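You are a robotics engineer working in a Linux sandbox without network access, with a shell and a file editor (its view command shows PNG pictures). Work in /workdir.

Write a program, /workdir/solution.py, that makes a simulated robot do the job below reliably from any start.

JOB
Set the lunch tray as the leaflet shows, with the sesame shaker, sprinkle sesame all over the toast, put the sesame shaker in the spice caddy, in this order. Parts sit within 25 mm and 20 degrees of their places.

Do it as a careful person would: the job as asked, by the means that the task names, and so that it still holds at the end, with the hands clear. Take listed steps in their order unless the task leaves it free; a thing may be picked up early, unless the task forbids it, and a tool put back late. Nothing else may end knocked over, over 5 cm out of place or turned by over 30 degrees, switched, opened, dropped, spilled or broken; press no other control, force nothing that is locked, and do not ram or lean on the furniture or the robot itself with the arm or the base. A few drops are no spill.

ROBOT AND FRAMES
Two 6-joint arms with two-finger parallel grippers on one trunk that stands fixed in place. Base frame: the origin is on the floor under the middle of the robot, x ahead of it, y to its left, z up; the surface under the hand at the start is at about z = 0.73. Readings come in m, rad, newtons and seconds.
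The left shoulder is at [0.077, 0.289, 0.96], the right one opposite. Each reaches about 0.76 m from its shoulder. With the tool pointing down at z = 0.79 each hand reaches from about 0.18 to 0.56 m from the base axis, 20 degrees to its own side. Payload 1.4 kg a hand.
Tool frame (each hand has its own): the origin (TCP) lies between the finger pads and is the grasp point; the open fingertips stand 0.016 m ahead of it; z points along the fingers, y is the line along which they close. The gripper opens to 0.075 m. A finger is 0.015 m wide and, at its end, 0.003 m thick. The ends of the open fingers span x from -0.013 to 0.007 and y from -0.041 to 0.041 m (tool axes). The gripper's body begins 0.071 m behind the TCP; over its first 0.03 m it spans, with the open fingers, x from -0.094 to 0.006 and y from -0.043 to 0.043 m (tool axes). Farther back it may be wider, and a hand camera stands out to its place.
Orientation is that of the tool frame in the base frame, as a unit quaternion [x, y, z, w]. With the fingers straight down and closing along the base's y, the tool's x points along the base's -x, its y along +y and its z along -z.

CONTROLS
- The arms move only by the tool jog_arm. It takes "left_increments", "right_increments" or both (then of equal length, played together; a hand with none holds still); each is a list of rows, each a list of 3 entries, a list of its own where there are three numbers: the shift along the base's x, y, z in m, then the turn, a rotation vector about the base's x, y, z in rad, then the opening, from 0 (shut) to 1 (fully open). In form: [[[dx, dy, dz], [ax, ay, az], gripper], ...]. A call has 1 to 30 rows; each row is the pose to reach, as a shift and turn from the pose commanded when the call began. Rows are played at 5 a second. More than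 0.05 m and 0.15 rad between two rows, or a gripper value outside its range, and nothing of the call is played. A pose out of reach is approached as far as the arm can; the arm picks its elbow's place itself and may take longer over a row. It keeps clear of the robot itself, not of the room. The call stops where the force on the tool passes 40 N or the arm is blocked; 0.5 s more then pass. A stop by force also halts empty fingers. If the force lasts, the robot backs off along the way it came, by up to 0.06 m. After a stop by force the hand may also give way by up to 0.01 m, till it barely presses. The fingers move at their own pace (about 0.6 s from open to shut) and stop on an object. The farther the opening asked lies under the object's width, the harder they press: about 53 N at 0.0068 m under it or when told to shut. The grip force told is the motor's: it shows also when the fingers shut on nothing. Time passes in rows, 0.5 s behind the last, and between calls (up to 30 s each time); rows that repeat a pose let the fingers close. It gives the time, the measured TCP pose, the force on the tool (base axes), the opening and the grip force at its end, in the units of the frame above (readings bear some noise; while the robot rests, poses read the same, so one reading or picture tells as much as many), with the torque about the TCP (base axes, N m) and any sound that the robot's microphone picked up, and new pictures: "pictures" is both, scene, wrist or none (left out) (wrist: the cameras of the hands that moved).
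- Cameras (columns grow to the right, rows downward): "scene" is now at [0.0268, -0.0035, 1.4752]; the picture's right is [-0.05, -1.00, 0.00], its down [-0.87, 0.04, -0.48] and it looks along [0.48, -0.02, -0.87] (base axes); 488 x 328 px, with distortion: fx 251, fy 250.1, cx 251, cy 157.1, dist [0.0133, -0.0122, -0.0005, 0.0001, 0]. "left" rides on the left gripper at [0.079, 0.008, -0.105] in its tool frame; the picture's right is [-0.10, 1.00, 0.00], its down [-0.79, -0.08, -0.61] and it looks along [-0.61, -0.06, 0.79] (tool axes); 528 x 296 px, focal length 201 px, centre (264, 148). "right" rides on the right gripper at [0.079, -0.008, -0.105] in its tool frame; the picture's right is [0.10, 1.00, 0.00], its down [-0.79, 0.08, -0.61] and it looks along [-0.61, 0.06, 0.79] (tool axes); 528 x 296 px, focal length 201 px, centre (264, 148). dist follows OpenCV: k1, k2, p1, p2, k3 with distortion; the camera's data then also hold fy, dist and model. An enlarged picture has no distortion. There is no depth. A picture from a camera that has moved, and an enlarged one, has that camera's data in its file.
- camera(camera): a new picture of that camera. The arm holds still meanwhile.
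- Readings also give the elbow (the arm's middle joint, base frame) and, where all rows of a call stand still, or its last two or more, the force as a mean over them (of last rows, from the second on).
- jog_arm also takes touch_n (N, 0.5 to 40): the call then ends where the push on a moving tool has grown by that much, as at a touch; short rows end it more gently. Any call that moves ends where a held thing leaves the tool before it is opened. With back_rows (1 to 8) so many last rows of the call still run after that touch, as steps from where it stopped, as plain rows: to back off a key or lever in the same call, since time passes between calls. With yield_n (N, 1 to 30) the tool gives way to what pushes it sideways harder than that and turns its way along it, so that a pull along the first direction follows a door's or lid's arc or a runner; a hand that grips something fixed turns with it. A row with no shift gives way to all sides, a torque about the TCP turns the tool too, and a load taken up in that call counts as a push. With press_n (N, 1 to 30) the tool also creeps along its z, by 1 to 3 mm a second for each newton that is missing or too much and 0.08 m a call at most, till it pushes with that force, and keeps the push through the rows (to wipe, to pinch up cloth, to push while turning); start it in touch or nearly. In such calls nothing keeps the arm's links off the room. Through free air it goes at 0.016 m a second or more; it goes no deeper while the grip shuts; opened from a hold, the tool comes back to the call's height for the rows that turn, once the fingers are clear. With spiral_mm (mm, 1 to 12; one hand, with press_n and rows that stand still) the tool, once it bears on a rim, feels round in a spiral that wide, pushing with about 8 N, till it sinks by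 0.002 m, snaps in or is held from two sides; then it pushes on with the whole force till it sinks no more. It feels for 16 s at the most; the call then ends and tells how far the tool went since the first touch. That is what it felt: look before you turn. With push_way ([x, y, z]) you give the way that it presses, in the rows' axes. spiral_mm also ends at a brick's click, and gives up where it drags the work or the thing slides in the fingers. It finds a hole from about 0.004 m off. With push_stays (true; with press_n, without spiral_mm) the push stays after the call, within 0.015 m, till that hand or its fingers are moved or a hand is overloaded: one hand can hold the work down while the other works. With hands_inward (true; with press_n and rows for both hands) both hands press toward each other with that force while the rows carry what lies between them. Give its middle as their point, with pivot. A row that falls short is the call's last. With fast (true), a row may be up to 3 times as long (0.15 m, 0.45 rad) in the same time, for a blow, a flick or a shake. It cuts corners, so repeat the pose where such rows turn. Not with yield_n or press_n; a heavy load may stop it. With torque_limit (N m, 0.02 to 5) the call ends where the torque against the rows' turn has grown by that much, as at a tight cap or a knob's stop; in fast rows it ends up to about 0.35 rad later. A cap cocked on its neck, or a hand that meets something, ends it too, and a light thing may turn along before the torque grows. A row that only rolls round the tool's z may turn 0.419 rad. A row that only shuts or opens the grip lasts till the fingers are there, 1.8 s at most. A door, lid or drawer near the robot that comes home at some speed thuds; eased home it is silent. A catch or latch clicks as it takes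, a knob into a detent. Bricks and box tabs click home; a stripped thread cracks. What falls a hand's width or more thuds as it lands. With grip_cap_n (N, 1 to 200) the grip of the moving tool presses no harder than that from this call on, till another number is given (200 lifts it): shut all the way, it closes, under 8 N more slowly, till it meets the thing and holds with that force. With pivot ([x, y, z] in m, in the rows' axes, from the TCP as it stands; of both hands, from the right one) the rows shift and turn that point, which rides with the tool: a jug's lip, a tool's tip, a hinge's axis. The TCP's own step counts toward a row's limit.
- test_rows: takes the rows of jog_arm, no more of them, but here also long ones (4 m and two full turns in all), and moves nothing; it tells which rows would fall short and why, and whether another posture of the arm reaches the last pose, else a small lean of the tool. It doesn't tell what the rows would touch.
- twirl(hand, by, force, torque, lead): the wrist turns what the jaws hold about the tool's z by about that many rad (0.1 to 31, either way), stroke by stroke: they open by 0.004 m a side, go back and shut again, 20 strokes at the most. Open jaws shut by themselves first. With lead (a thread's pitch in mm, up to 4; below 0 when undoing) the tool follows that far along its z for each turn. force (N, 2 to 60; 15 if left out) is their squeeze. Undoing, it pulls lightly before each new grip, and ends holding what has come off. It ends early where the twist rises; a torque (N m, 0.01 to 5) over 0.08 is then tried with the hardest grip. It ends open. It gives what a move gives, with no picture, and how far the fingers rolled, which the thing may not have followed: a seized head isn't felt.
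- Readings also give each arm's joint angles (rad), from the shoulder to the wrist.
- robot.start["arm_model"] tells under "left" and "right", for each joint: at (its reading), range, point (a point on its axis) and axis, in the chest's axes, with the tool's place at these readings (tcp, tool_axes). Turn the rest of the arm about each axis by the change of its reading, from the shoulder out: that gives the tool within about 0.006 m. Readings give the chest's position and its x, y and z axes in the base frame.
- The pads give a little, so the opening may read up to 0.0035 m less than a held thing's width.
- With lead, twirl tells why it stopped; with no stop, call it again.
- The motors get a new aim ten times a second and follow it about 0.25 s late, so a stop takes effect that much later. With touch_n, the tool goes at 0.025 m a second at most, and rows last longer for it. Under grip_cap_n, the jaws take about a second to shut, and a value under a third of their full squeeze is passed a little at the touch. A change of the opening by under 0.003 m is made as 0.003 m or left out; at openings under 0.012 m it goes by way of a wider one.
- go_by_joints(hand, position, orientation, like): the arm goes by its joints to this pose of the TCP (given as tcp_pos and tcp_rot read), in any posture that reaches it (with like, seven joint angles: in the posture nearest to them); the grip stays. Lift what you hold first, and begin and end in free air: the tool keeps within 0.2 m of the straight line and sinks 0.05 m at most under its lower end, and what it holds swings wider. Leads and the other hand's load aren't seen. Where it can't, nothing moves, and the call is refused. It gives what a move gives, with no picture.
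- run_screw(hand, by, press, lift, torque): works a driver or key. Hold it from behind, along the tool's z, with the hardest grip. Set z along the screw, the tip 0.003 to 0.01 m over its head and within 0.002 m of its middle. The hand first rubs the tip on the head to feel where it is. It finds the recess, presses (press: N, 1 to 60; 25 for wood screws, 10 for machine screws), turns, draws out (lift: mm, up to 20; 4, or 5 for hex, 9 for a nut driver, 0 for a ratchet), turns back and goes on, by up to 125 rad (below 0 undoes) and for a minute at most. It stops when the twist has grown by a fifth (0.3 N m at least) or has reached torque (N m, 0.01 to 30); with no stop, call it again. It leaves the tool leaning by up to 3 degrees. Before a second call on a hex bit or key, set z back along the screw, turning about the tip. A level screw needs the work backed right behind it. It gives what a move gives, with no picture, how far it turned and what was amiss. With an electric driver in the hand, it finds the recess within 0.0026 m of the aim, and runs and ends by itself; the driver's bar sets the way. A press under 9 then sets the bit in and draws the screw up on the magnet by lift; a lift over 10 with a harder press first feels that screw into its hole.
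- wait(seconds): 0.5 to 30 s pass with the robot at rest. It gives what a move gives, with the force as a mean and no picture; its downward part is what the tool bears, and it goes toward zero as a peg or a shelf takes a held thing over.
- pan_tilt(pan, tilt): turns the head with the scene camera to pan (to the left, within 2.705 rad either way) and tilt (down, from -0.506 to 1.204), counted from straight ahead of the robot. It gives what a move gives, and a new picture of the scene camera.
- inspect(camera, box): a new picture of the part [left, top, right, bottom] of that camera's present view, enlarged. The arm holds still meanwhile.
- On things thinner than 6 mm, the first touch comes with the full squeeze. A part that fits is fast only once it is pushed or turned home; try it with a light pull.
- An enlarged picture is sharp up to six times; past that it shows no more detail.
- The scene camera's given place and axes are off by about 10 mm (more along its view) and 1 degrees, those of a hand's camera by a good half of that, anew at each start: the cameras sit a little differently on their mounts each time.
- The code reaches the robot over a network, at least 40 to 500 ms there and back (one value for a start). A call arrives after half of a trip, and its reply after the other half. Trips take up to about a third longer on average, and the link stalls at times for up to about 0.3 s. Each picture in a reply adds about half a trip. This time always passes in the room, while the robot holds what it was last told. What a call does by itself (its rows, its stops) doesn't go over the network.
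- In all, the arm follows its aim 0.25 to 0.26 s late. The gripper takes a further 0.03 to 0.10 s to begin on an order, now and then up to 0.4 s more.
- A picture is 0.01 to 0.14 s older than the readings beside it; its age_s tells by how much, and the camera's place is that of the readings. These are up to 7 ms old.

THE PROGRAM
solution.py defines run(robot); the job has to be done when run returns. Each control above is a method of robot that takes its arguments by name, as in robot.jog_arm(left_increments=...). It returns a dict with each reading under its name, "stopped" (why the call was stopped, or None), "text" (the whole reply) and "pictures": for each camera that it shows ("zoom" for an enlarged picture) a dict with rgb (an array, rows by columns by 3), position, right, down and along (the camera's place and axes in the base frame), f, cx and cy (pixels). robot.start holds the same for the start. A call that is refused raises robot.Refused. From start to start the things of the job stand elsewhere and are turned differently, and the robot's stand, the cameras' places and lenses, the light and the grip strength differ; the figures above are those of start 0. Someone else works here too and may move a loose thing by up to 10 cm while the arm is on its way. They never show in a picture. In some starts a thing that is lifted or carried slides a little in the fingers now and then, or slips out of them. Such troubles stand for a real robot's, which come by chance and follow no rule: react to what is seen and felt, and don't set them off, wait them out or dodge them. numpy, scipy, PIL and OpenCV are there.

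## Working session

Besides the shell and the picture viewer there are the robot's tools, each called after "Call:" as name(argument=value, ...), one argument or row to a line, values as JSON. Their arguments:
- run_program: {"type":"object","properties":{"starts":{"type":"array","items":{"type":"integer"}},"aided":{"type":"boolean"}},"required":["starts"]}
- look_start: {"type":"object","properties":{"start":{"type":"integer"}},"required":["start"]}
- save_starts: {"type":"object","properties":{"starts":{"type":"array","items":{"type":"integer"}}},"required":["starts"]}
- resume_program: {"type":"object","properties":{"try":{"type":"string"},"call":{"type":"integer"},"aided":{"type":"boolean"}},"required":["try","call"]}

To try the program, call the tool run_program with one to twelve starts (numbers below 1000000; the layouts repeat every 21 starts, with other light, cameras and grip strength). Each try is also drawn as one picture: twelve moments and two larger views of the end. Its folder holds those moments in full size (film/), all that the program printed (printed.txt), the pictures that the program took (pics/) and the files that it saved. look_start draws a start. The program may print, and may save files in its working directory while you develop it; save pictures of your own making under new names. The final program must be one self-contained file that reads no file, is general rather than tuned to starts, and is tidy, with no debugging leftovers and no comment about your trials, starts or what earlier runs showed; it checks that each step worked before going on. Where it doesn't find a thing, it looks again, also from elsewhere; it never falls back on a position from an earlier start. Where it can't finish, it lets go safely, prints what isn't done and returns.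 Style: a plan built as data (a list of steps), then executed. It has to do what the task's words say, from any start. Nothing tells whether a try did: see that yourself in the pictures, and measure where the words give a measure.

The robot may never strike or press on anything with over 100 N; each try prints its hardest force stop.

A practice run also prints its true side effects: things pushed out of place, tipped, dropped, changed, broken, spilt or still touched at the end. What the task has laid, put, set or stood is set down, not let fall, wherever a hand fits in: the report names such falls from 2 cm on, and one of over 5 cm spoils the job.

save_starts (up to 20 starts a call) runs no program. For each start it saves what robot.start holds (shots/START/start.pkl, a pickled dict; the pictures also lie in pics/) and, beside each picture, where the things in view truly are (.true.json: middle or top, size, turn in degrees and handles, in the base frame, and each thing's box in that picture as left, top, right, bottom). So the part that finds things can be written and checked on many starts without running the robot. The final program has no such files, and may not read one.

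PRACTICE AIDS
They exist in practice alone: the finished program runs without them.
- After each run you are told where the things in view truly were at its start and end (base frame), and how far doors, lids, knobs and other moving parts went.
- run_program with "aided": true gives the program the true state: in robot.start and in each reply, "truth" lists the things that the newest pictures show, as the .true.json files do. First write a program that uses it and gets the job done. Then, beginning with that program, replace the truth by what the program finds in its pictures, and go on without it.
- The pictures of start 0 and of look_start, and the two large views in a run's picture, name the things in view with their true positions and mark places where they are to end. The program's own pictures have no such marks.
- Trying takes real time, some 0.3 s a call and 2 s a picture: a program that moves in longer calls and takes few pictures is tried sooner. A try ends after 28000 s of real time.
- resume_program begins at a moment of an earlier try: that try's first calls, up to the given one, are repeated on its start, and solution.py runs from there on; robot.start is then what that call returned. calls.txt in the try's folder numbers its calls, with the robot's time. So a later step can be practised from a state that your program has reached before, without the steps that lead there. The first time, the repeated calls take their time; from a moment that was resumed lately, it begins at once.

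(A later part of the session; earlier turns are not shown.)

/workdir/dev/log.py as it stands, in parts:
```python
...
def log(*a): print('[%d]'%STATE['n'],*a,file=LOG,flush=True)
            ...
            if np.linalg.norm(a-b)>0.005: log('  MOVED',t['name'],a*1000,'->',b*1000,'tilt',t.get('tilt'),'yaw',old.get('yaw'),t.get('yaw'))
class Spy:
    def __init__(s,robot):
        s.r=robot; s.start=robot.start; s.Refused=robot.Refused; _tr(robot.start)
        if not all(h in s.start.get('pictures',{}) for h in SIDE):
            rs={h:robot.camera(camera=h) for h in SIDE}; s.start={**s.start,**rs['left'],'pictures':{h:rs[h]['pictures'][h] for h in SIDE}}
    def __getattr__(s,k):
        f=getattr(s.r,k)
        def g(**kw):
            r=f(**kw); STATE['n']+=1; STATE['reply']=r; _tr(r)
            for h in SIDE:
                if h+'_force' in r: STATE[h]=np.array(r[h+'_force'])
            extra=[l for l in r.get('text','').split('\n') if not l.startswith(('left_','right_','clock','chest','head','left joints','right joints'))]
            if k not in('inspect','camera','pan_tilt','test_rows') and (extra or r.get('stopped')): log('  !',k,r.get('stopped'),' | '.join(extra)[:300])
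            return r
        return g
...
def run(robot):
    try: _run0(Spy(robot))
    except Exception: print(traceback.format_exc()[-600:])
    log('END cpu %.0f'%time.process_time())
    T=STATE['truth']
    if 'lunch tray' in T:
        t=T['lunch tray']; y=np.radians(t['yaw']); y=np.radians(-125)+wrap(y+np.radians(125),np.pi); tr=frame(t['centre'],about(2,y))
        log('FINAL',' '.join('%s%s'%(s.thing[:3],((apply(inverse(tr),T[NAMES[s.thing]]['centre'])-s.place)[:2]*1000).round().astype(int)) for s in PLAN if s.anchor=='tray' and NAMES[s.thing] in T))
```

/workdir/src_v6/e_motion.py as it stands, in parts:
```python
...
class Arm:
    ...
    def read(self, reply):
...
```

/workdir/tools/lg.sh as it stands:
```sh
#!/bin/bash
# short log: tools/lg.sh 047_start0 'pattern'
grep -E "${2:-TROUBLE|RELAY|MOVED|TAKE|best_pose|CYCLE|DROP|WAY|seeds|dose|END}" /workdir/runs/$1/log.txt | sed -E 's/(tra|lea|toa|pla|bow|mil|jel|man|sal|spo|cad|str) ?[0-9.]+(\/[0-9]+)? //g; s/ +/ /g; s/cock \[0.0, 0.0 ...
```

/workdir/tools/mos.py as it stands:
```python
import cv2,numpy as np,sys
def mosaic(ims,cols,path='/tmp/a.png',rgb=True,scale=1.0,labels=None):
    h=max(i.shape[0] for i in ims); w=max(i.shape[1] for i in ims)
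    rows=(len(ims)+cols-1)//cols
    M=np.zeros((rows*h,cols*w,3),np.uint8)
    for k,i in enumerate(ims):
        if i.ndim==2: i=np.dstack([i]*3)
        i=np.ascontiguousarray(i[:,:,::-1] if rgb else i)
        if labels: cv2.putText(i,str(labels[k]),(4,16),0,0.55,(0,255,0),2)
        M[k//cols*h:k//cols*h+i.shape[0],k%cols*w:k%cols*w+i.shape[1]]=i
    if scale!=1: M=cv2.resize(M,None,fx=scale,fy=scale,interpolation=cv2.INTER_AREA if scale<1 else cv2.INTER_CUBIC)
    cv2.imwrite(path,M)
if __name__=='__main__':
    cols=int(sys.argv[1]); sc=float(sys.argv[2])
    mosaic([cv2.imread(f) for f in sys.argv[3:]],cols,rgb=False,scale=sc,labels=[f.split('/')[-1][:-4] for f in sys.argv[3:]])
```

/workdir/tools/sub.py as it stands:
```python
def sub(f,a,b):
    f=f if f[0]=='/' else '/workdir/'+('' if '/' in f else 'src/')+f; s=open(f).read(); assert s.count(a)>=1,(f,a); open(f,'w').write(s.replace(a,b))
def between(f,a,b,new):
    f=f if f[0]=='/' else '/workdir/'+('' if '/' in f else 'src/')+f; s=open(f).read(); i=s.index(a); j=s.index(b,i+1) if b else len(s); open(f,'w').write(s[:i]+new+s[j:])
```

View /tmp/b.png

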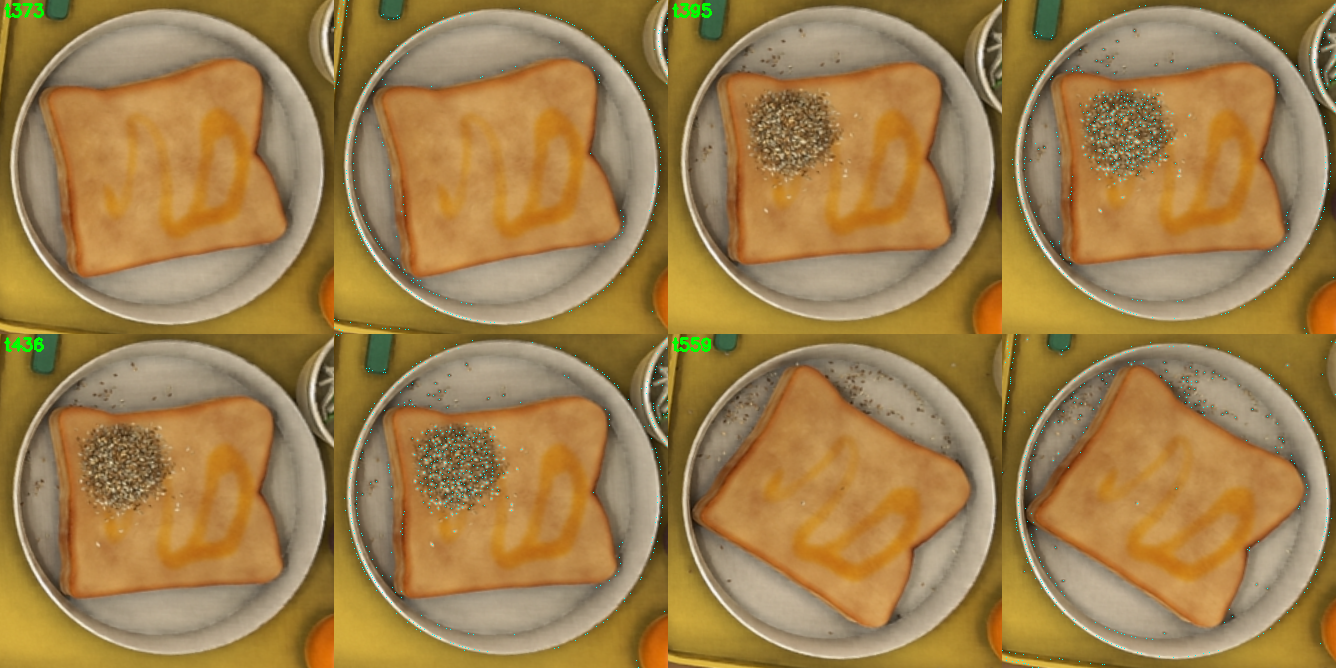

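```bash
cd /workdir
cat > /tmp/e3.py <<'E'
exec(open('/workdir/tools/sub.py').read())
sub('dev/log.py',"            r=f(**kw); STATE['n']+=1;","            if time.time()-T0>WATCH: log('WATCHDOG'); raise Watchdog()\n            r=f(**kw); STATE['n']+=1;")
sub('dev/log.py',"class Spy:","T0=time.time(); WATCH=3000\nclass Watchdog(BaseException): pass\nclass Spy:")
sub('dev/log.py',"    except Exception: print(traceback.format_exc()[-600:])","    except Watchdog: print('watchdog')\n    except Exception: print(traceback.format_exc()[-600:])")
E
python3 /tmp/e3.py; awk '/^\[1[2-9][0-9]\]/' runs/050_start12/log.txt | grep -v "MOVED \(toast\|goul\|sprout\)" | cut -c1-230 | head -40; ls runs/050_start12/film
```

```text
[122]   fingers 0.015 width 0.0147 grip 0.1 F [-3.6 -2.4  0.7]
[131] scan missing  tra0.92 lea1.00 pla0.96 toa0.73 bow0.71 mil0.89 jel0.80 man0.97 sal0.93 spo1.00 str0.85 sha0.67 cad0.83
[131] TAKE milk right tilt 33 at [ 0.   1.9 51.1] cock [0.0, 0.0, 0.0] cost 0.5 cpu 12
[133] look r milk d [ 0  0 -1  0  2 -1] mil 1.00/57 jel 0.97/37 | milk pos [ 632.4 -449.2  730.1] tilt 0.0 TRUE [0.644, -0.451, 0.766] z0 0.73 tilt 0 yaw 156.0
[134]   reach err [-2.2 -1.3  0.2 -2.  -3.1 -8.3] F [-0.1  0.   0.5]
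[135] look r milk d [ 0  1 -2  2  1  0] mil 1.00/85 jel 0.78/59 | milk pos [ 632.  -449.7  730.4] tilt 0.0 TRUE [0.644, -0.451, 0.766] z0 0.73 tilt 0 yaw 156.0
[138]   reach err [ 2.2 -1.3  0.9 -0.6 -6.2  8. ] F [ 4.7 -1.  -0.1]
[141]   reach err [-1.9  1.9  0.1  3.1  7.7  9.5] F [ 2.7 -1.1  0.9]
[142]   fingers 0.000 width 0.0528 grip 11.1 F [-0.7  0.1 -0.6]
[146] look r None d [-1  1 -2 -1  4  2] jel 0.78/65 mil 0.52/48 | milk pos [ 633.5 -451.8  742.1] tilt 2.8 TRUE [0.643, -0.45, 0.779] z0 0.743 tilt 1 yaw 155.0
[148]   MOVED lunch tray [479.  -1. 738.] -> [487.  46. 738.] tilt 0 yaw -90.0 -83.0
[148]   MOVED school spoon [ 559. -422.  746.] -> [ 480. -360.  746.] tilt 0 yaw -94.0 -98.0
[148]   MOVED spoon rest [ 560. -414.  736.] -> [ 473. -348.  736.] tilt 0 yaw -94.0 -100.0
[148]   travel heights [22.7 28. ] cost 0.38
[149] look r tray d [ 1 -2  1 -6 -2 -2] tra 0.21/14 bow 0.00/49 jel 0.59/49 sal 0.08/26 spo 0.00/5 str 0.73/56 mil 0.22/46 | milk pos [ 556.1 -149.8  761.2] tilt 3.1 TRUE [0.576, -0.153, 0.769] z0 0.73 tilt 5 yaw 179.0
[150]   MOVED lunch tray [487.  46. 738.] -> [484.  57. 738.] tilt 0 yaw -83.0 -83.0
[150]   MOVED sesame shaker [490. 249. 773.] -> [487. 260. 773.] tilt 0 yaw -156.0 -157.0
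[152]   MOVED lunch tray [484.  57. 738.] -> [482.  66. 738.] tilt 0 yaw -83.0 -82.0
[152]   MOVED sesame shaker [487. 260. 773.] -> [485. 269. 773.] tilt 0 yaw -157.0 -159.0
[152]   reach err [  1.5  -4.4   0.4 -23.   -6.7  -3. ] F [-4.1 -4.6 -1.9]
[153] TROUBLE the tray isn't where it was
[153] look r tray d [0 0 0 0 0 0] tra 0.04/25 pla 0.10/10 bow 0.08/52 jel 0.66/50 sal 0.10/31 str 0.72/61 | milk pos [ 552.  -128.6  760.8] tilt 1.4 TRUE [0.573, -0.134, 0.768] z0 0.731 tilt 2 yaw 179.0
[155] TROUBLE a move was refused: row 1 steps farther than a row can; nothing moved
[161] scan missing  tra0.90 lea1.00 pla0.95 toa0.74 bow0.69 jel0.30 man0.02 sal0.92 spo0.32 str0.79 sha0.63 cad0.83
[163]   MOVED lunch tray [482.  66. 738.] -> [485. 114. 738.] tilt 0 yaw -82.0 -77.0
[163]   MOVED sesame shaker [485. 269. 773.] -> [475. 319. 773.] tilt 0 yaw -159.0 -164.0
[163]   travel heights [27.7 28. ] cost 0.23
[164] TROUBLE the tray isn't where it was
[164] look r tray d [0 0 0 0 0 0] tra 0.04/24 pla 0.00/7 bow 0.03/65 jel 0.44/18 sal 0.13/46 str 0.59/51 | milk pos [548.1 -75.2 750.4] tilt 7.4 TRUE [0.573, -0.076, 0.773] z0 0.732 tilt 9 yaw -173.0
[167]   MOVED school spoon [ 474. -368.  746.] -> [ 452. -371.  738.] tilt 0 yaw -82.0 3.0
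[167]   MOVED spoon rest [ 473. -348.  736.] -> [ 454. -366.  736.] tilt 0 yaw -100.0 -72.0
[167]   travel heights [73. 12.] cost 0.44
[173] scan missing  tra0.88 lea1.00 pla0.96 toa0.73 bow0.71 jel0.77 man0.01 sal0.93 spo1.00 str0.85 sha0.72 cad0.73
[175]   travel heights [13.2 13.2] cost 0.08
[176] look r None d [ 1 -1  1 -2 -8 -2] spo 0.83/65 mil 0.33/46 | milk pos [ 281.4 -399.9  743.4] tilt 0.4 TRUE [0.292, -0.41, 0.767] z0 0.731 tilt 1 yaw 98.0
[178] look r None d [0 0 0 0 0 1] spo 0.90/62 mil 0.33/46 | milk pos [ 278.3 -398.9  743.5] tilt 0.3 TRUE [0.29, -0.408, 0.767] z0 0.731 tilt 1 yaw 98.0
[183]   fingers 0.064 width 0.0642 grip 0.3 F [-0.2  0.6  1.9]
[191] scan missing  tra0.88 lea1.00 pla0.96 toa0.74 bow0.71 mil0.92 jel0.80 man0.91 sal0.91 spo1.00 str0.85 sha0.69 cad0.72
[191] RELAY [ 440. -140.  730.]
[191] TAKE milk right tilt 0 at [ 0.  1. 52.] cock [0.0, 0.0, 0.0] cost 0.2 cpu 24
00_0s.png
01_22s.png
02_71s.png
03_95s.png
04_122s.png
05_171s.png
06_218s.png
07_312s.png
08_386s.png
09_484s.png
10_676s.png
11_740s.png
```

```bash
cd /workdir; cat > tools/slides.py <<'E'
import re,glob,sys
import numpy as np
for f in sorted(glob.glob('/workdir/runs/%s_start*/log.txt'%sys.argv[1])):
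    held=None; last=None; out=[]
    for l in open(f):
        n=l.split()[0]
        m=re.search(r'TAKE (.+?) (left|right) tilt (\d+)',l)
        if m: name=m.group(1); tl=m.group(3); held=None; last=None; k=0
        if 'fingers' in l and 'grip' in l:
            g=float(re.search(r'grip (\S+)',l).group(1)); held=name if g>0.6 and ('fingers 0.000' in l or name=='straw') else None; t0=n
        if 'slipped' in l and 'DROP' not in prev: out.append('%s SLIP %s(t%s) took%s'%(n,name,tl,t0)); held=None
        m=re.search(r'\| (\S+) pos \[(.*?)\] tilt (\S+) TRUE \[(.*?)\] z0 (\S+) tilt (\S+)',l)
        if m and held==m.group(1):
            z=float(m.group(2).split()[2]); dz=float(m.group(5))*1000-z; dt=float(m.group(6))-float(m.group(3))
            if (dz<-7 or abs(dt)>8) and (last is None or abs(dz-last)>5): out.append('%s %s(t%s) dz %.0f dtilt %.0f z %.0f took%s'%(n,held,tl,dz,dt,z-730,t0)); last=dz
        prev=l
    print(f.split('/')[-2],' ; '.join(out))
E
python3 tools/slides.py '0[345]?' | awk 'NF>1' | cut -c1-260; ls -d runs/0[345]?_start* | wc -l
```

```text
030_start1 [141] SLIP milk(t0) took[135]
032_start1 [145] milk(t0) dz -11 dtilt 1 z 29 took[140] ; [195] straw(t34) dz -42 dtilt -5 z 47 took[192] ; [201] straw(t34) dz -85 dtilt -0 z 90 took[192] ; [272] straw(t34) dz -10 dtilt -1 z 15 took[192]
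032_start3 [277] straw(t24) dz 16 dtilt 10 z 90 took[198]
032_start4 [212] straw(t12) dz -38 dtilt -2 z 43 took[208] ; [215] straw(t12) dz -84 dtilt -0 z 89 took[208] ; [287] straw(t12) dz -8 dtilt -0 z 13 took[208]
034_start8 [40] SLIP milk(t0) took[32]
040_start1 [447] SLIP shaker(t56) took[330]
040_start2 [743] SLIP spoon(t12) took[734] ; [862] SLIP mandarin(t12) took[861]
040_start3 [331] spoon(t14) dz -10 dtilt 8 z 25 took[312]
040_start4 [261] SLIP mandarin(t34) took[254] ; [527] shaker(t56) dz -10 dtilt -0 z 10 took[524] ; [533] shaker(t56) dz -131 dtilt -1 z 131 took[524] ; [683] shaker(t56) dz -32 dtilt -0 z 32 took[524]
045_start5 [336] SLIP spoon(t12) took[332] ; [450] shaker(t56) dz -1 dtilt 10 z 37 took[388] ; [599] SLIP shaker(t56) took[388]
045_start6 [79] SLIP bowl(t11) took[73] ; [138] salad(t21) dz -41 dtilt -2 z 37 took[134] ; [146] salad(t21) dz -9 dtilt 3 z 32 took[134] ; [533] spoon(t31) dz -8 dtilt 1 z 28 took[522] ; [560] SLIP shaker(t56) took[555]
045_start8 [118] SLIP salad(t17) took[113] ; [287] mandarin(t33) dz -1 dtilt 8 z 38 took[272] ; [383] shaker(t56) dz -18 dtilt 5 z 40 took[372] ; [400] SLIP shaker(t56) took[372]
047_start0 [36] SLIP shaker(t56) took[36] ; [200] SLIP shaker(t52) took[200] ; [287] SLIP shaker(t56) took[287]
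048_start11 [676] mandarin(t33) dz -1 dtilt 10 z 28 took[664]
048_start14 [243] mandarin(t33) dz -2 dtilt 9 z 26 took[228] ; [285] SLIP jelly(t41) took[280] ; [364] spoon(t14) dz -8 dtilt 4 z 31 took[358] ; [373] spoon(t14) dz -13 dtilt 6 z 77 took[358] ; [459] shaker(t47) dz 0 dtilt 11 z 31 took[405]
048_start16 [319] jelly(t33) dz 2 dtilt 11 z 38 took[307] ; [355] spoon(t24) dz -8 dtilt 3 z 28 took[347]
048_start17 [107] salad(t17) dz -9 dtilt -0 z 10 took[104] ; [338] spoon(t28) dz -7 dtilt 6 z 30 took[327]
048_start3 [190] straw(t24) dz -42 dtilt -4 z 47 took[187] ; [197] straw(t24) dz -83 dtilt -0 z 88 took[187] ; [197] SLIP straw(t24) took[187]
048_start9 [40] SLIP plate(t17) took[27] ; [366] spoon(t25) dz -7 dtilt 5 z 23 took[354] ; [474] shaker(t52) dz -8 dtilt 14 z 37 took[421] ; [496] shaker(t52) dz -14 dtilt 20 z 12 took[421]
049_start11 [466] jelly(t0) dz -10 dtilt -1 z 21 took[462] ; [471] SLIP jelly(t0) took[471]
049_start13 [159] SLIP milk(t12) took[159] ; [191] milk(t12) dz -28 dtilt 5 z 57 took[184] ; [196] milk(t12) dz -22 dtilt -0 z 26 took[184] ; [246] SLIP straw(t24) took[246] ; [385] SLIP jelly(t41) took[385]
049_start16 [229] SLIP milk(t12) took[229]
049_start4 [137] SLIP milk(t0) took[137] ; [269] SLIP straw(t12) took[269] ; [469] mandarin(t33) dz -2 dtilt 9 z 27 took[458] ; [503] SLIP jelly(t24) took[503]
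050_start1 [234] mandarin(t33) dz -8 dtilt 4 z 7 took[232] ; [369] shaker(t56) dz -6 dtilt 11 z 36 took[335] ; [599] shaker(t52) dz -6 dtilt 15 z 11 took[524]
050_start109 [77] bowl(t11) dz -13 dtilt -0 z 13 took[73] ; [79] SLIP bowl(t11) took[73] ; [425] shaker(t56) dz -4 dtilt 9 z 39 took[393]
050_start12 [149] milk(t33) dz -31 dtilt 2 z 31 took[142] ; [164] milk(t33) dz -18 dtilt 2 z 20 took[142] ; [176] milk(t33) dz -12 dtilt 1 z 13 took[142] ; [245] milk(t47) dz -14 dtilt 4 z 15 took[235]
050_start13 [156] SLIP milk(t12) took[150] ; [376] shaker(t56) dz -21 dtilt 27 z 28 took[367] ; [439] shaker(t56) dz -14 dtilt 60 z 13 took[367] ; [743] shaker(t52) dz -13 dtilt -1 z 13 took[735]
050_start14 [316] spoon(t14) dz -10 dtilt 2 z 77 took[306] ; [364] SLIP shaker(t47) took[351]
050_start144 [354] mandarin(t33) dz -13 dtilt 3 z 11 took[352]
050_start15 [46] SLIP plate(t17) took[38] ; [476] shaker(t56) dz -8 dtilt 8 z 36 took[400]
050_start19 [272] SLIP mandarin(t33) took[262] ; [363] spoon(t24) dz -7 dtilt 3 z 25 took[352] ; [385] shaker(t52) dz -11 dtilt 1 z 11 took[382]
55
```

```bash
cd /workdir; python3 tools/mos.py 3 0.85 runs/050_start13/v{370,376,439}.jpg runs/050_start1/v{369,599}.jpg runs/048_start9/v496.jpg runs/050_start12/v{146,149}.jpg runs/050_start109/v425.jpg; grep -E "look.*shaker pos" runs/050_start1/log.txt runs/050_start109/log.txt  runs/050_start15/log.txt | sed -E 's/.*start([0-9]+).log.txt:(\[[0-9]+\]).*(sha [0-9.\/]+) .*\| shaker pos (.*)/\1 \2 \3 \4/' | cut -c1-130
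```

```text
1 [326] sha 0.81/16 [528.6 233.5 730. ] tilt 0.0 TRUE [0.517, 0.245, 0.773] z0 0.73 tilt 0 yaw -145.0
1 [328] sha 1.00/16 [527.6 234.  729.9] tilt 0.0 TRUE [0.517, 0.245, 0.773] z0 0.73 tilt 0 yaw -145.0
1 [339] sha 0.60/20 [525.7 232.4 741.1] tilt 0.5 TRUE [0.516, 0.245, 0.785] z0 0.742 tilt 0 yaw -145.0
1 [347] sha 0.60/20 [402.6 110.4 768.7] tilt 0.2 TRUE [0.392, 0.122, 0.812] z0 0.769 tilt 0 yaw -143.0
1 [369] sha 0.74/19 [406.5 111.  765.5] tilt 0.2 TRUE [0.395, 0.123, 0.808] z0 0.76 tilt 11 yaw -141.0
1 [390] sha 0.74/19 [380.1 145.  766.1] tilt 0.3 TRUE [0.37, 0.158, 0.81] z0 0.76 tilt 16 yaw -97.0
1 [410] sha 0.74/19 [300.5 440.9 741.7] tilt 0.2 TRUE [0.289, 0.452, 0.785] z0 0.735 tilt 18 yaw -39.0
1 [414] sha 0.74/19 [297.9 441.  742. ] tilt 0.4 TRUE [0.287, 0.453, 0.786] z0 0.736 tilt 18 yaw -38.0
1 [429] sha 0.38/16 [301.4 456.6 730. ] tilt 0.0 TRUE [0.29, 0.47, 0.773] z0 0.73 tilt 0 yaw -40.0
1 [431] sha 0.41/17 [301.4 456.6 730. ] tilt 0.0 TRUE [0.29, 0.47, 0.773] z0 0.73 tilt 0 yaw -40.0
1 [436] sha 0.89/27 [302.9 455.2 743.7] tilt 0.7 TRUE [0.29, 0.468, 0.785] z0 0.742 tilt 1 yaw -42.0
1 [442] sha 0.89/27 [272.7 236.  741.5] tilt 0.5 TRUE [0.261, 0.248, 0.784] z0 0.741 tilt 1 yaw -101.0
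1 [463] sha 0.85/27 [275.2 235.4 743.1] tilt 0.6 TRUE [0.263, 0.248, 0.787] z0 0.743 tilt 1 yaw -115.0
1 [483] sha 0.85/27 [343.6 231.8 742.9] tilt 0.1 TRUE [0.331, 0.243, 0.786] z0 0.742 tilt 3 yaw -95.0
1 [501] sha 1.00/27 [300.4 442.3 743.8] tilt 0.7 TRUE [0.29, 0.451, 0.785] z0 0.741 tilt 3 yaw -50.0
1 [503] sha 0.96/27 [298.8 438.7 744.8] tilt 0.5 TRUE [0.288, 0.448, 0.786] z0 0.742 tilt 3 yaw -50.0
1 [518] sha 0.31/16 [302.4 434.2 730. ] tilt 0.0 TRUE [0.292, 0.447, 0.773] z0 0.73 tilt 0 yaw -49.0
1 [520] sha 0.35/17 [302.4 434.2 730. ] tilt 0.0 TRUE [0.292, 0.447, 0.773] z0 0.73 tilt 0 yaw -49.0
1 [528] sha 1.00/26 [302.  434.6 743. ] tilt 0.3 TRUE [0.29, 0.447, 0.785] z0 0.742 tilt 0 yaw -48.0
1 [534] sha 0.88/26 [298.6 268.3 742.9] tilt 0.5 TRUE [0.287, 0.28, 0.785] z0 0.742 tilt 0 yaw -83.0
1 [547] sha 0.92/26 [338.  247.5 741.9] tilt 0.6 TRUE [0.326, 0.26, 0.784] z0 0.74 tilt 1 yaw -93.0
1 [560] sha 0.88/26 [298.9 263.4 742.3] tilt 0.4 TRUE [0.287, 0.275, 0.784] z0 0.741 tilt 0 yaw -82.0
1 [573] sha 0.84/25 [301.8 267.  742. ] tilt 0.7 TRUE [0.289, 0.277, 0.784] z0 0.74 tilt 3 yaw -94.0
1 [586] sha 0.92/25 [298.5 266.2 742.6] tilt 0.6 TRUE [0.286, 0.274, 0.785] z0 0.739 tilt 6 yaw -94.0
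1 [599] sha 1.00/25 [338.6 247.1 740.7] tilt 0.3 TRUE [0.326, 0.249, 0.782] z0 0.735 tilt 15 yaw -96.0
1 [617] sha 0.92/25 [490.4 365.2 764.6] tilt 0.3 TRUE [0.486, 0.366, 0.805] z0 0.758 tilt 18 yaw -53.0
1 [619] sha 0.92/24 [491.  365.5 762.9] tilt 0.6 TRUE [0.487, 0.367, 0.804] z0 0.757 tilt 18 yaw -53.0
1 [634] sha 0.25/16 [439.  351.4 730. ] tilt 0.0 TRUE [0.463, 0.397, 0.764] z0 0.73 tilt 78 yaw -108.0
runs/050_start1/log.txt:[653] look l fallen shaker d [ 0  1  0  4  2 -2] tra 0.86/28 pla 0.98/52 bow 0.71/17 man 1.00/4 spo 0.84/2
runs/050_start1/log.txt:[655] look l fallen shaker d [ 0  0  0  0  1 -3] tra 0.82/28 pla 0.96/50 bow 0.75/12 spo 0.86/22 cad 0.41/
runs/050_start1/log.txt:[664] look l None d [0 0 0 0 2 0] tra 0.77/26 pla 0.94/54 bow 0.31/16 spo 0.86/21 cad 0.46/52 fal 0.92/62 
runs/050_start1/log.txt:[667] look l None d [ 0  0  0 -1  2  1] tra 0.93/29 pla 0.80/15 bow 0.00/4 mil 0.03/31 jel 0.00/8 man 0.67
1 [671] sha 0.93/29 [384.1 521.5 742.3] tilt 0.2 TRUE [0.372, 0.532, 0.782] z0 0.738 tilt 1 yaw -82.0
1 [674] sha 0.93/29 [299.5 440.2 743.9] tilt 0.6 TRUE [0.288, 0.451, 0.786] z0 0.743 tilt 1 yaw -98.0
1 [676] sha 0.97/29 [300.9 440.3 743.3] tilt 0.3 TRUE [0.289, 0.451, 0.786] z0 0.743 tilt 0 yaw -97.0
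1 [690] sha 0.56/16 [301.3 438.8 730. ] tilt 0.0 TRUE [0.289, 0.45, 0.773] z0 0.73 tilt 0 yaw -98.0
1 [692] sha 0.47/19 [301.3 438.8 730. ] tilt 0.0 TRUE [0.289, 0.45, 0.773] z0 0.73 tilt 0 yaw -98.0
1 [701] sha 0.69/26 [299.3 436.9 742.6] tilt 0.7 TRUE [0.288, 0.448, 0.786] z0 0.743 tilt 1 yaw -98.0
1 [704] sha 0.62/26 [493.3 366.6 766.2] tilt 0.6 TRUE [0.482, 0.378, 0.808] z0 0.765 tilt 1 yaw -104.0
1 [708] sha 0.67/27 [495.6 369.  764.9] tilt 0.1 TRUE [0.483, 0.38, 0.807] z0 0.764 tilt 0 yaw -104.0
109 [386] sha 0.94/16 [587.6 209.  730. ] tilt 0.0 TRUE [0.599, 0.219, 0.773] z0 0.73 tilt 0 yaw 116.0
109 [388] sha 0.81/16 [584.3 208.1 729.8] tilt 0.0 TRUE [0.599, 0.219, 0.773] z0 0.73 tilt 0 yaw 116.0
109 [396] sha 0.53/19 [584.9 209.4 738.8] tilt 0.2 TRUE [0.597, 0.218, 0.782] z0 0.739 tilt 0 yaw 116.0
109 [403] sha 0.42/19 [381.1  81.3 768.6] tilt 0.6 TRUE [0.396, 0.089, 0.814] z0 0.77 tilt 0 yaw 127.0
109 [425] sha 0.61/18 [392.3  60.6 769.3] tilt 0.2 TRUE [0.409, 0.068, 0.812] z0 0.765 tilt 9 yaw 99.0
109 [445] sha 0.67/18 [383.1 127.8 759.2] tilt 0.6 TRUE [0.397, 0.134, 0.804] z0 0.757 tilt 8 yaw 76.0
109 [465] sha 0.67/18 [298.1 433.4 740.7] tilt 1.4 TRUE [0.309, 0.441, 0.784] z0 0.738 tilt 7 yaw 105.0
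109 [467] sha 0.72/18 [300.7 439.6 742.3] tilt 0.2 TRUE [0.311, 0.447, 0.786] z0 0.739 tilt 8 yaw 105.0
109 [481] sha 0.25/16 [307.1 433.8 730. ] tilt 0.0 TRUE [0.315, 0.443, 0.773] z0 0.73 tilt 0 yaw 106.0
109 [499] sha 0.25/16 [307.9 435.7 730. ] tilt 0.0 TRUE [0.315, 0.443, 0.773] z0 0.73 tilt 0 yaw 106.0
109 [501] sha 0.29/17 [307.9 435.7 730. ] tilt 0.0 TRUE [0.315, 0.443, 0.773] z0 0.73 tilt 0 yaw 106.0
109 [509] sha 0.65/26 [308.5 434.9 742.1] tilt 0.2 TRUE [0.315, 0.442, 0.784] z0 0.741 tilt 0 yaw 106.0
109 [515] sha 0.76/25 [254.6 176.2 741.3] tilt 0.6 TRUE [0.265, 0.185, 0.785] z0 0.742 tilt 1 yaw 27.0
109 [535] sha 0.77/26 [252.  124.  759.6] tilt 0.5 TRUE [0.263, 0.133, 0.803] z0 0.76 tilt 1 yaw 26.0
109 [553] sha 0.79/24 [309. 119. 768.] tilt 0.7 TRUE [0.319, 0.128, 0.812] z0 0.768 tilt 1 yaw 26.0
109 [571] sha 0.77/26 [596.  314.  764.7] tilt 0.6 TRUE [0.602, 0.325, 0.805] z0 0.761 tilt 1 yaw 89.0
109 [575] sha 0.85/26 [600.7 313.8 766. ] tilt 0.9 TRUE [0.605, 0.323, 0.805] z0 0.761 tilt 0 yaw 88.0
15 [393] sha 0.81/16 [532.7 205.6 730. ] tilt 0.0 TRUE [0.521, 0.208, 0.773] z0 0.73 tilt 0 yaw 37.0
15 [395] sha 1.00/16 [530.6 206.1 729.7] tilt 0.0 TRUE [0.521, 0.208, 0.773] z0 0.73 tilt 0 yaw 37.0
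15 [404] sha 0.60/20 [532.6 204.3 743. ] tilt 0.3 TRUE [0.521, 0.206, 0.786] z0 0.743 tilt 0 yaw 36.0
15 [411] sha 0.60/20 [432.  229.9 740.8] tilt 0.5 TRUE [0.418, 0.231, 0.784] z0 0.74 tilt 1 yaw 55.0
15 [433] sha 0.60/20 [406.8 104.6 766.2] tilt 0.4 TRUE [0.395, 0.106, 0.809] z0 0.766 tilt 1 yaw 41.0
15 [455] sha 0.65/20 [416.   79.4 770. ] tilt 0.3 TRUE [0.407, 0.08, 0.813] z0 0.768 tilt 5 yaw 42.0
15 [476] sha 0.75/20 [598.5 356.8 765.8] tilt 0.7 TRUE [0.582, 0.363, 0.805] z0 0.758 tilt 9 yaw 125.0
15 [478] sha 0.75/20 [595.9 357.  765.3] tilt 0.6 TRUE [0.58, 0.362, 0.803] z0 0.756 tilt 8 yaw 125.0
15 [494] sha 0.75/16 [602.1 362.7 735. ] tilt 0.0 TRUE [0.584, 0.365, 0.778] z0 0.735 tilt 0 yaw 123.0
15 [496] sha 0.65/17 [603.1 364.7 735. ] tilt 0.0 TRUE [0.584, 0.365, 0.778] z0 0.735 tilt 0 yaw 123.0
15 [506] sha 0.74/23 [604.8 364.  765.9] tilt 0.4 TRUE [0.585, 0.367, 0.806] z0 0.763 tilt 0 yaw 123.0
15 [509] sha 0.74/23 [595.8 329.7 762.6] tilt 0.5 TRUE [0.576, 0.332, 0.802] z0 0.759 tilt 0 yaw 127.0
15 [513] sha 0.74/23 [590.9 330.5 765.6] tilt 0.3 TRUE [0.572, 0.333, 0.805] z0 0.762 tilt 1 yaw 127.0
```

View /tmp/a.png

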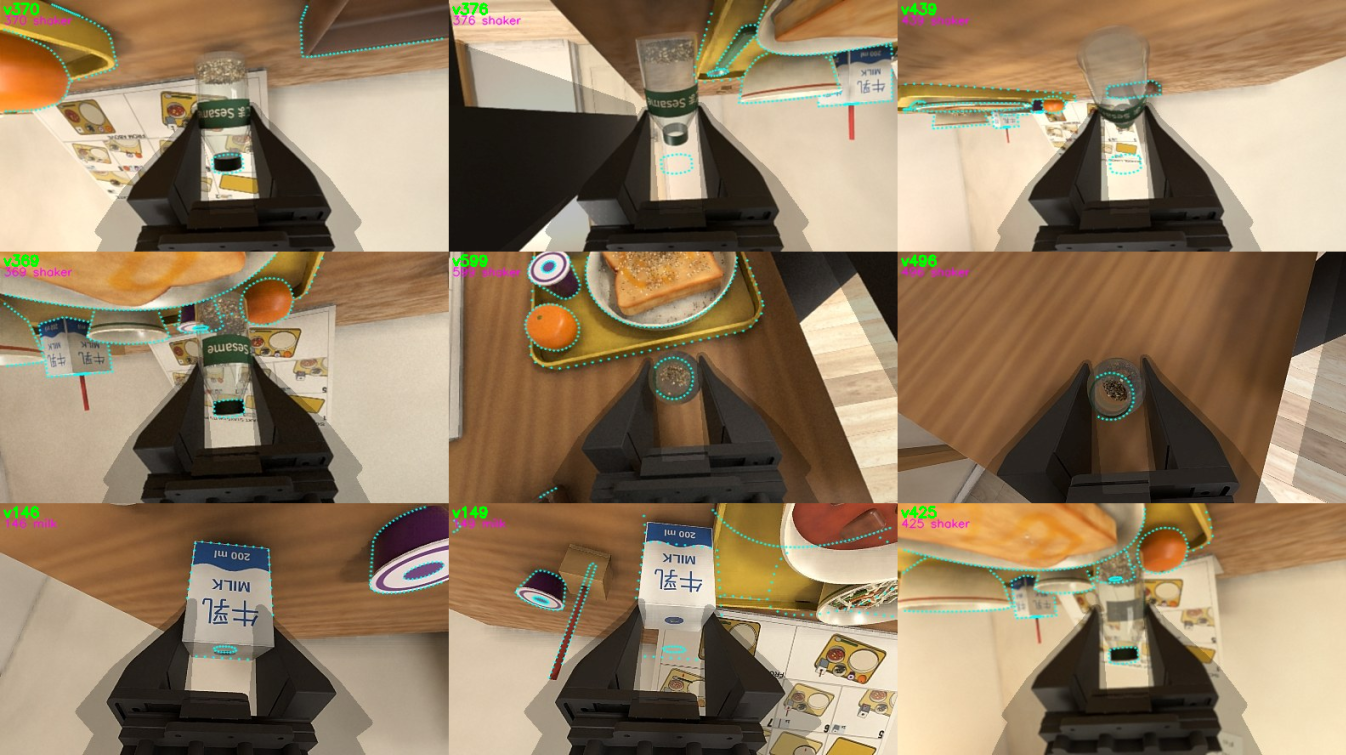

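```bash
cd /workdir; tools/lg.sh 050_start144 'TROUBLE|RELAY|MOVED|TAKE|best_pose 3|scan|shaker pos' 200 | awk '/^\[5[6-9][0-9]\]|^\[[67][0-9][0-9]\]/' | head -40; tools/lg.sh 050_start1 'seeds|dose' 130; tools/lg.sh 050_start144 'TROUBLE|MOVED|TAKE|straw pos|milk pos|travel|fingers' 200 | awk '/^\[1[2-9][0-9]\]|^\[2[0-7][0-9]\]/' | head -30
```

```text
[568] scan missing cad0.84
[571] look l caddy d [-1 0 -1 -4 4 2] sha 0.39/18 | shaker pos [467.2 425.8 765. ] tilt 1.0 TRUE [0.48, 0.434, 0.806] z0 0.762 tilt 1 yaw -176.0
[573] look l caddy d [ 0 0 0 -2 0 0] sha 0.50/18 | shaker pos [470.3 427.2 760.4] tilt 0.2 TRUE [0.482, 0.436, 0.806] z0 0.762 tilt 1 yaw -176.0
[575] look l caddy d [ 0 0 -1 -1 2 -1] sha 0.50/18 | shaker pos [466.6 428.7 762.8] tilt 0.5 TRUE [0.478, 0.436, 0.807] z0 0.764 tilt 0 yaw -176.0
[580] MOVED caddy [472. 452. 735.] -> [471. 446. 735.] tilt None yaw 169.0 168.0
[580] MOVED spice caddy [472. 452. 741.] -> [471. 446. 741.] tilt 0 yaw 169.0 168.0
[589] scan missing {'shaker'} sha0.34 cad0.83
[596] best_pose 3 1.21 [500.8 446.4 765.9] tilt 72 head 59 TRUE [0.506, 0.458, 0.768] z0 0.733 tilt 72 yaw -142.0
[596] RELAY [380. 320. 730.]
[596] TAKE fallen shaker left tilt 12 at [ 6.4 0. 29.5] cost 0.4 cpu 51
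[598] look l fallen shaker d [-1 0 -1 -2 4 0] fal 0.71/58 | fallen shaker pos [503.9 454.8 746. ] tilt 18.0 TRUE [0.506, 0.458, 0.768] z0 0.733 tilt 72 yaw -142.0
[602] look l fallen shaker d [ 0 0 0 -1 1 -1] fal 0.65/74 | fallen shaker pos [504.6 454.6 746.1] tilt 18.0 TRUE [0.506, 0.458, 0.768] z0 0.733 tilt 72 yaw -142.0
[613] look l None d [0 0 0 0 1 0] fal 0.61/46 | fallen shaker pos [502.7 453.8 776.5] tilt 18.2 TRUE [0.502, 0.454, 0.799] z0 0.766 tilt 75 yaw -144.0
[616] look l None d [ 0 0 0 1 -1 1] fal 0.65/46 | fallen shaker pos [382.4 493.5 743. ] tilt 0.3 TRUE [0.387, 0.5, 0.769] z0 0.743 tilt 94 yaw 120.0
[619] look l None d [-1 0 0 1 3 -1] fal 0.64/47 | fallen shaker pos [379.4 320.8 740.9] tilt 0.3 TRUE [0.387, 0.329, 0.767] z0 0.741 tilt 93 yaw 169.0
[621] look l None d [-1 0 0 0 2 -2] fal 0.59/46 | fallen shaker pos [380. 320.4 742.6] tilt 0.1 TRUE [0.388, 0.329, 0.768] z0 0.742 tilt 94 yaw 168.0
[634] scan missing {'shaker'} cad0.85
[641] best_pose 3 0.85 [377.9 315.2 753.3] tilt 88 head 103 TRUE [0.386, 0.326, 0.751] z0 0.724 tilt 90 yaw -164.0
[641] TAKE fallen shaker left tilt 33 at [ 7.3 0. 23.2] cost 0.2 cpu 58
[643] look l fallen shaker d [ 1 0 0 2 -4 1] fal 0.68/53 | fallen shaker pos [376.9 316.4 732.3] tilt 2.4 TRUE [0.386, 0.326, 0.751] z0 0.724 tilt 90 yaw -164.0
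[645] look l fallen shaker d [ 0 -1 1 -4 -2 0] fal 0.55/69 | fallen shaker pos [378.8 315.5 732.1] tilt 2.4 TRUE [0.386, 0.326, 0.751] z0 0.724 tilt 90 yaw -164.0
[656] look l None d [ 0 0 0 -1 -2 0] fal 0.52/46 | fallen shaker pos [379.9 313.7 744.5] tilt 1.2 TRUE [0.387, 0.325, 0.764] z0 0.739 tilt 90 yaw -166.0
[661] look l None d [ 0 -1 0 -6 -3 0] sha 0.47/19 | shaker pos [548.1 350.5 743.1] tilt 0.2 TRUE [0.554, 0.361, 0.787] z0 0.743 tilt 3 yaw -158.0
[664] look l None d [ 1 0 0 0 -2 -1] sha 0.42/19 | shaker pos [302.9 439.1 744.9] tilt 0.4 TRUE [0.309, 0.449, 0.788] z0 0.744 tilt 3 yaw -114.0
[667] look l None d [ 0 0 0 0 -2 -1] sha 0.42/19 | shaker pos [300.9 441.1 745.8] tilt 0.4 TRUE [0.307, 0.451, 0.789] z0 0.745 tilt 3 yaw -113.0
[678] scan missing sha0.55 cad0.87
[678] TAKE shaker left tilt 0 at [-0.5 0.9 54. ] cost 0.2 cpu 60
[681] look l shaker d [-1 1 0 3 6 -1] sha 0.50/16 | shaker pos [307.2 434.2 730. ] tilt 0.0 TRUE [0.311, 0.446, 0.773] z0 0.73 tilt 0 yaw -101.0
[683] look l shaker d [0 0 0 0 1 1] sha 0.47/19 | shaker pos [307.2 434.2 730. ] tilt 0.0 TRUE [0.311, 0.446, 0.773] z0 0.73 tilt 0 yaw -101.0
[691] look l None d [ 0 0 0 -2 1 1] sha 0.68/25 | shaker pos [303.2 434.1 740.9] tilt 0.5 TRUE [0.309, 0.445, 0.785] z0 0.742 tilt 0 yaw -101.0
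[693] look l None d [ 0 0 0 -1 1 1] sha 0.68/25 | shaker pos [305.4 433.2 741.5] tilt 0.3 TRUE [0.311, 0.444, 0.786] z0 0.742 tilt 0 yaw -100.0
[696] look l caddy d [ 0 1 0 4 0 -3] sha 0.62/24 | shaker pos [473.2 429.3 765.6] tilt 0.2 TRUE [0.478, 0.44, 0.81] z0 0.766 tilt 0 yaw -100.0
[700] look l caddy d [ 0 0 0 -1 1 0] sha 0.64/25 | shaker pos [476.7 427.9 767.9] tilt 0.1 TRUE [0.481, 0.437, 0.811] z0 0.768 tilt 0 yaw -100.0
[714] scan missing sha0.69 cad0.64
[714] TAKE shaker left tilt 0 at [ 0.3 -1. 54. ] cost 0.2 cpu 62
[716] look l shaker d [-1 0 0 -1 2 0] sha 0.62/16 | shaker pos [473.5 425.2 735. ] tilt 0.0 TRUE [0.479, 0.438, 0.778] z0 0.735 tilt 0 yaw -100.0
[719] look l shaker d [ 0 0 0 -1 2 1] sha 0.56/18 | shaker pos [473.6 426.3 735. ] tilt 0.0 TRUE [0.479, 0.438, 0.778] z0 0.735 tilt 0 yaw -100.0
[727] look l None d [ 0 0 0 -1 1 0] sha 0.52/25 | shaker pos [472.4 424.7 763.1] tilt 0.4 TRUE [0.478, 0.437, 0.805] z0 0.762 tilt 1 yaw -100.0
[730] TROUBLE the caddy isn't where it was
[730] look l caddy d [0 0 0 0 0 0] | shaker pos [450.1 425.8 764.5] tilt 0.2 TRUE [0.456, 0.435, 0.807] z0 0.764 tilt 0 yaw -107.0
[343] seeds [0 0 0 0 0 0 0 0 0] n 80 on 4 
[361] dose spots [0 1 2 3 4] tips [121. 122.2 123.4 124.6 125.8] way [60. 10.] mouth [66. 68. 76. 77. 74.]
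[365] seeds [0 0 0 0 0 0 0 0 0] n 80 on 3 
[383] dose spots [0 1 2 3 4] tips [127. 128.2 129.4 130.6 131.8] way [60. 10.] mouth [ 73. 73. 84. 101. 100.]
[387] seeds [0 0 0 0 0 0 0 0 0] n 70 on 3 
[404] dose spots [0 1 2 3 4] tips [133. 134.2 135.4 135.8 135.8] way [70. 20.] mouth [ 99. 80. 105. 124. 91.]
[407] seeds [0 0 0 0 0 0 0 0 0] n 73 on 14 
[439] seeds [0 0 0 0 0 0 0 0 0] n 81 on 5 
[457] dose spots [0 1 2 3 4] tips [121. 122.2 123.4 124.6 125.8] way [180. 30.] mouth [64. 65. 69. 71. 72.]
[460] seeds [ 2 1 0 1 19 6 1 0 3] n 143 on 50 
[477] dose spots [0 1 2 3 6] tips [127. 128.2 129.4 130.6 131.8] way [180. 40.] mouth [76. 76. 81. 83. 85.]
[480] seeds [54 19 12 3 25 31 11 14 19] n 383 on 270 
[495] dose spots [2 3 6 7] tips [132.3 132.3 132.3 132.3] way [190. 50.] mouth [87. 87. 87. 87.]
[498] seeds [53 19 35 9 23 35 27 31 25] n 510 on 372 
[531] seeds [57 19 36 7 24 30 27 32 25] n 513 on 367 
[541] dose spots [3] tips [128.3] way [180. 30.] mouth [81.]
[544] seeds [60 17 36 10 21 32 26 34 27] n 497 on 370 
[554] dose spots [3] tips [129.5] way [170. 30.] mouth [83.]
[557] seeds [60 19 33 7 23 33 28 36 29] n 517 on 379 
[567] dose spots [3] tips [130.7] way [180. 30.] mouth [85.]
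[570] seeds [60 19 40 13 24 34 28 29 33] n 548 on 398 
[580] dose spots [3] tips [131.9] way [180. 40.] mouth [88.]
[583] seeds [56 19 37 11 25 31 32 30 30] n 544 on 395 
[593] dose spots [3] tips [132.1] way [180. 40.] mouth [89.]
[596] seeds [57 21 35 11 25 31 30 30 31] n 534 on 389 
[605] dose spots [3] tips [132.3] way [190. 50.] mouth [93.]
[608] seeds [57 20 36 12 22 32 32 26 30] n 529 on 388 
[127] TAKE milk right tilt 33 at [-1.9 0. 51.1] cost 1.7 cpu 12
[130] look r milk d [0 0 0 1 0 0] | milk pos [ 655.3 -199.3 730. ] tilt 0.0 TRUE [0.663, -0.188, 0.766] z0 0.73 tilt 0 yaw -84.0
[132] look r milk d [-1 0 0 1 2 1] | milk pos [ 657.2 -199.9 730. ] tilt 0.0 TRUE [0.663, -0.188, 0.766] z0 0.73 tilt 0 yaw -84.0
[137] fingers 0.000 width 0.0527 grip 9.8 F [ 1.7 0.8 -0.2]
[140] look r None d [0 0 0 0 0 0] | milk pos [ 657.3 -198. 740. ] tilt 0.6 TRUE [0.662, -0.188, 0.776] z0 0.74 tilt 0 yaw -84.0
[142] MOVED drinking straw [ 569. -172. 797.] -> [ 534. -177. 797.] tilt 4 yaw -102.0 -141.0
[142] MOVED straw holder [ 569. -172. 747.] -> [ 534. -180. 747.] tilt 0 yaw -102.0 -149.0
[142] travel heights [ 12.6 126.2] cost 0.81
[143] look r tray d [ 0 0 0 -1 -2 1] | milk pos [524.1 -67.5 861.2] tilt 0.6 TRUE [0.528, -0.056, 0.898] z0 0.862 tilt 1 yaw -90.0
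[146] look r tray d [ 0 0 0 1 -1 0] | milk pos [521.1 -66.3 862.2] tilt 0.2 TRUE [0.525, -0.054, 0.899] z0 0.863 tilt 1 yaw -90.0
[150] look r tray d [ 0 0 0 -1 0 1] | milk pos [520.2 -66.3 755.2] tilt 0.1 TRUE [0.524, -0.055, 0.792] z0 0.756 tilt 1 yaw -90.0
[154] fingers 0.064 width 0.0636 grip 0.1 F [-1. 0.2 0.8]
[163] TAKE straw right tilt 24 at [ -2.2 -1.3 111.2] cost 1.1 cpu 15
[166] TROUBLE the straw isn't where it was
[166] look r straw d [0 0 0 0 0 0] sha 1.00/8 | straw pos [ 551.4 -192.6 735. ] tilt 0.0 TRUE [0.534, -0.177, 0.797] z0 0.735 tilt 4 yaw -141.0
[174] TAKE straw right tilt 24 at [ -2.2 -1.3 111.2] cost 1.1 cpu 17
[177] look r straw d [ 0 0 0 3 -1 -4] sha 1.00/8 | straw pos [ 553.5 -193.6 735. ] tilt 0.0 TRUE [0.534, -0.177, 0.797] z0 0.735 tilt 4 yaw -141.0
[179] look r straw d [0 0 0 0 0 1] sha 1.00/7 | straw pos [ 553.5 -193.6 735. ] tilt 0.0 TRUE [0.534, -0.177, 0.797] z0 0.735 tilt 4 yaw -141.0
[249] fingers 0.026 width 0.0259 grip 0.0 F [ 0.5 0.1 -1.3]
[249] TROUBLE the fingers didn't close on the straw
[257] TAKE straw right tilt 24 at [ -1.8 -1.8 111.2] cost 1.1 cpu 19
[260] look r straw d [ 0 0 0 1 0 -1] sha 0.94/16 | straw pos [ 533.5 -191.1 735. ] tilt 0.0 TRUE [0.531, -0.179, 0.798] z0 0.735 tilt 3 yaw -141.0
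[262] TROUBLE the straw isn't where it was
[262] look r straw d [0 0 0 0 0 0] sha 0.88/16 | straw pos [ 533.5 -191.1 735. ] tilt 0.0 TRUE [0.531, -0.179, 0.798] z0 0.735 tilt 3 yaw -141.0
[270] TAKE straw right tilt 24 at [ -2.2 -1.3 111.2] cost 1.1 cpu 21
[273] look r straw d [ 0 0 0 0 -1 -3] sha 0.94/16 | straw pos [ 533.5 -191.1 735. ] tilt 0.0 TRUE [0.531, -0.179, 0.798] z0 0.735 tilt 3 yaw -141.0
[276] look r straw d [0 0 0 1 0 0] sha 0.88/16 | straw pos [ 533.5 -191.1 735. ] tilt 0.0 TRUE [0.531, -0.179, 0.798] z0 0.735 tilt 3 yaw -141.0
```

```bash
cd /workdir; python3 - <<'E'
import re,glob
import numpy as np
for f in sorted(glob.glob('/workdir/runs/0[2345]?_start*/log.txt')):
    take=''; seen=set()
    for l in open(f):
        m=re.search(r'TAKE (.+?) (left|right)',l)
        if m: take=l.split()[0]+m.group(1)
        m=re.search(r'MOVED (.+?) \[(.*?)\] -> \[(.*?)\] tilt (\S+) yaw (\S+) (\S+)',l)
        if m:
            a,b=(np.array(x.split(),float) for x in m.group(2,3))
            if np.linalg.norm((a-b)[:2])>22 and abs(a-b)[2]<2 and f not in seen and 'start12/' not in f:
                seen.add(f); print(f.split('/')[-2],l.split()[0],m.group(1),(b-a)[:2],'yaw',m.group(5),m.group(6),'after take',take)
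E
sed -n 150,170p runs/050_start12/calls.txt; python3 tools/mos.py 3 0.85 runs/050_start144/v{571,573,575,696,730}.jpg runs/050_start14/v$(grep "look l caddy" runs/050_start14/log.txt | tail -1 | tr -d '[' | cut -d']' -f1).jpg
```

```text
032_start4 [101] sprout salad dish [-68. -17.] yaw -88.0 -89.0 after take [97]salad
040_start2 [527] toast plate [ 0. 35.] yaw -75.0 -75.0 after take [498]shaker
040_start4 [497] mandarin [-82.  33.] yaw 40.0 20.0 after take [474]spoon
045_start10 [71] goulash bowl [-42.  38.] yaw 7.0 7.0 after take [67]bowl
045_start5 [309] lunch tray [25. -2.] yaw -89.0 -89.0 after take [296]tray
045_start6 [531] straw holder [-53.   3.] yaw -72.0 -154.0 after take [511]spoon
045_start8 [251] mandarin [14. 79.] yaw -156.0 -150.0 after take [247]mandarin
048_start14 [260] grape jelly cup [-36.  39.] yaw -81.0 -81.0 after take [256]jelly
049_start16 [90] goulash bowl [-51. -30.] yaw -90.0 -90.0 after take [87]bowl
050_start144 [142] drinking straw [-35.  -5.] yaw -102.0 -141.0 after take [127]milk
150 280.1 s jog_arm
151 281.7 s jog_arm
152 283.2 s jog_arm
153 283.3 s camera
154 285.3 s jog_arm
155 288.9 s jog_arm
156 289.2 s inspect
157 289.4 s inspect
158 289.6 s inspect
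159 289.9 s inspect
160 290.1 s inspect
161 290.3 s inspect
162 296.0 s jog_arm
163 300.7 s jog_arm
164 300.8 s camera
165 304.2 s jog_arm
166 308.0 s jog_arm
167 312.3 s jog_arm
168 312.4 s inspect
169 312.7 s inspect
170 312.9 s inspect
```

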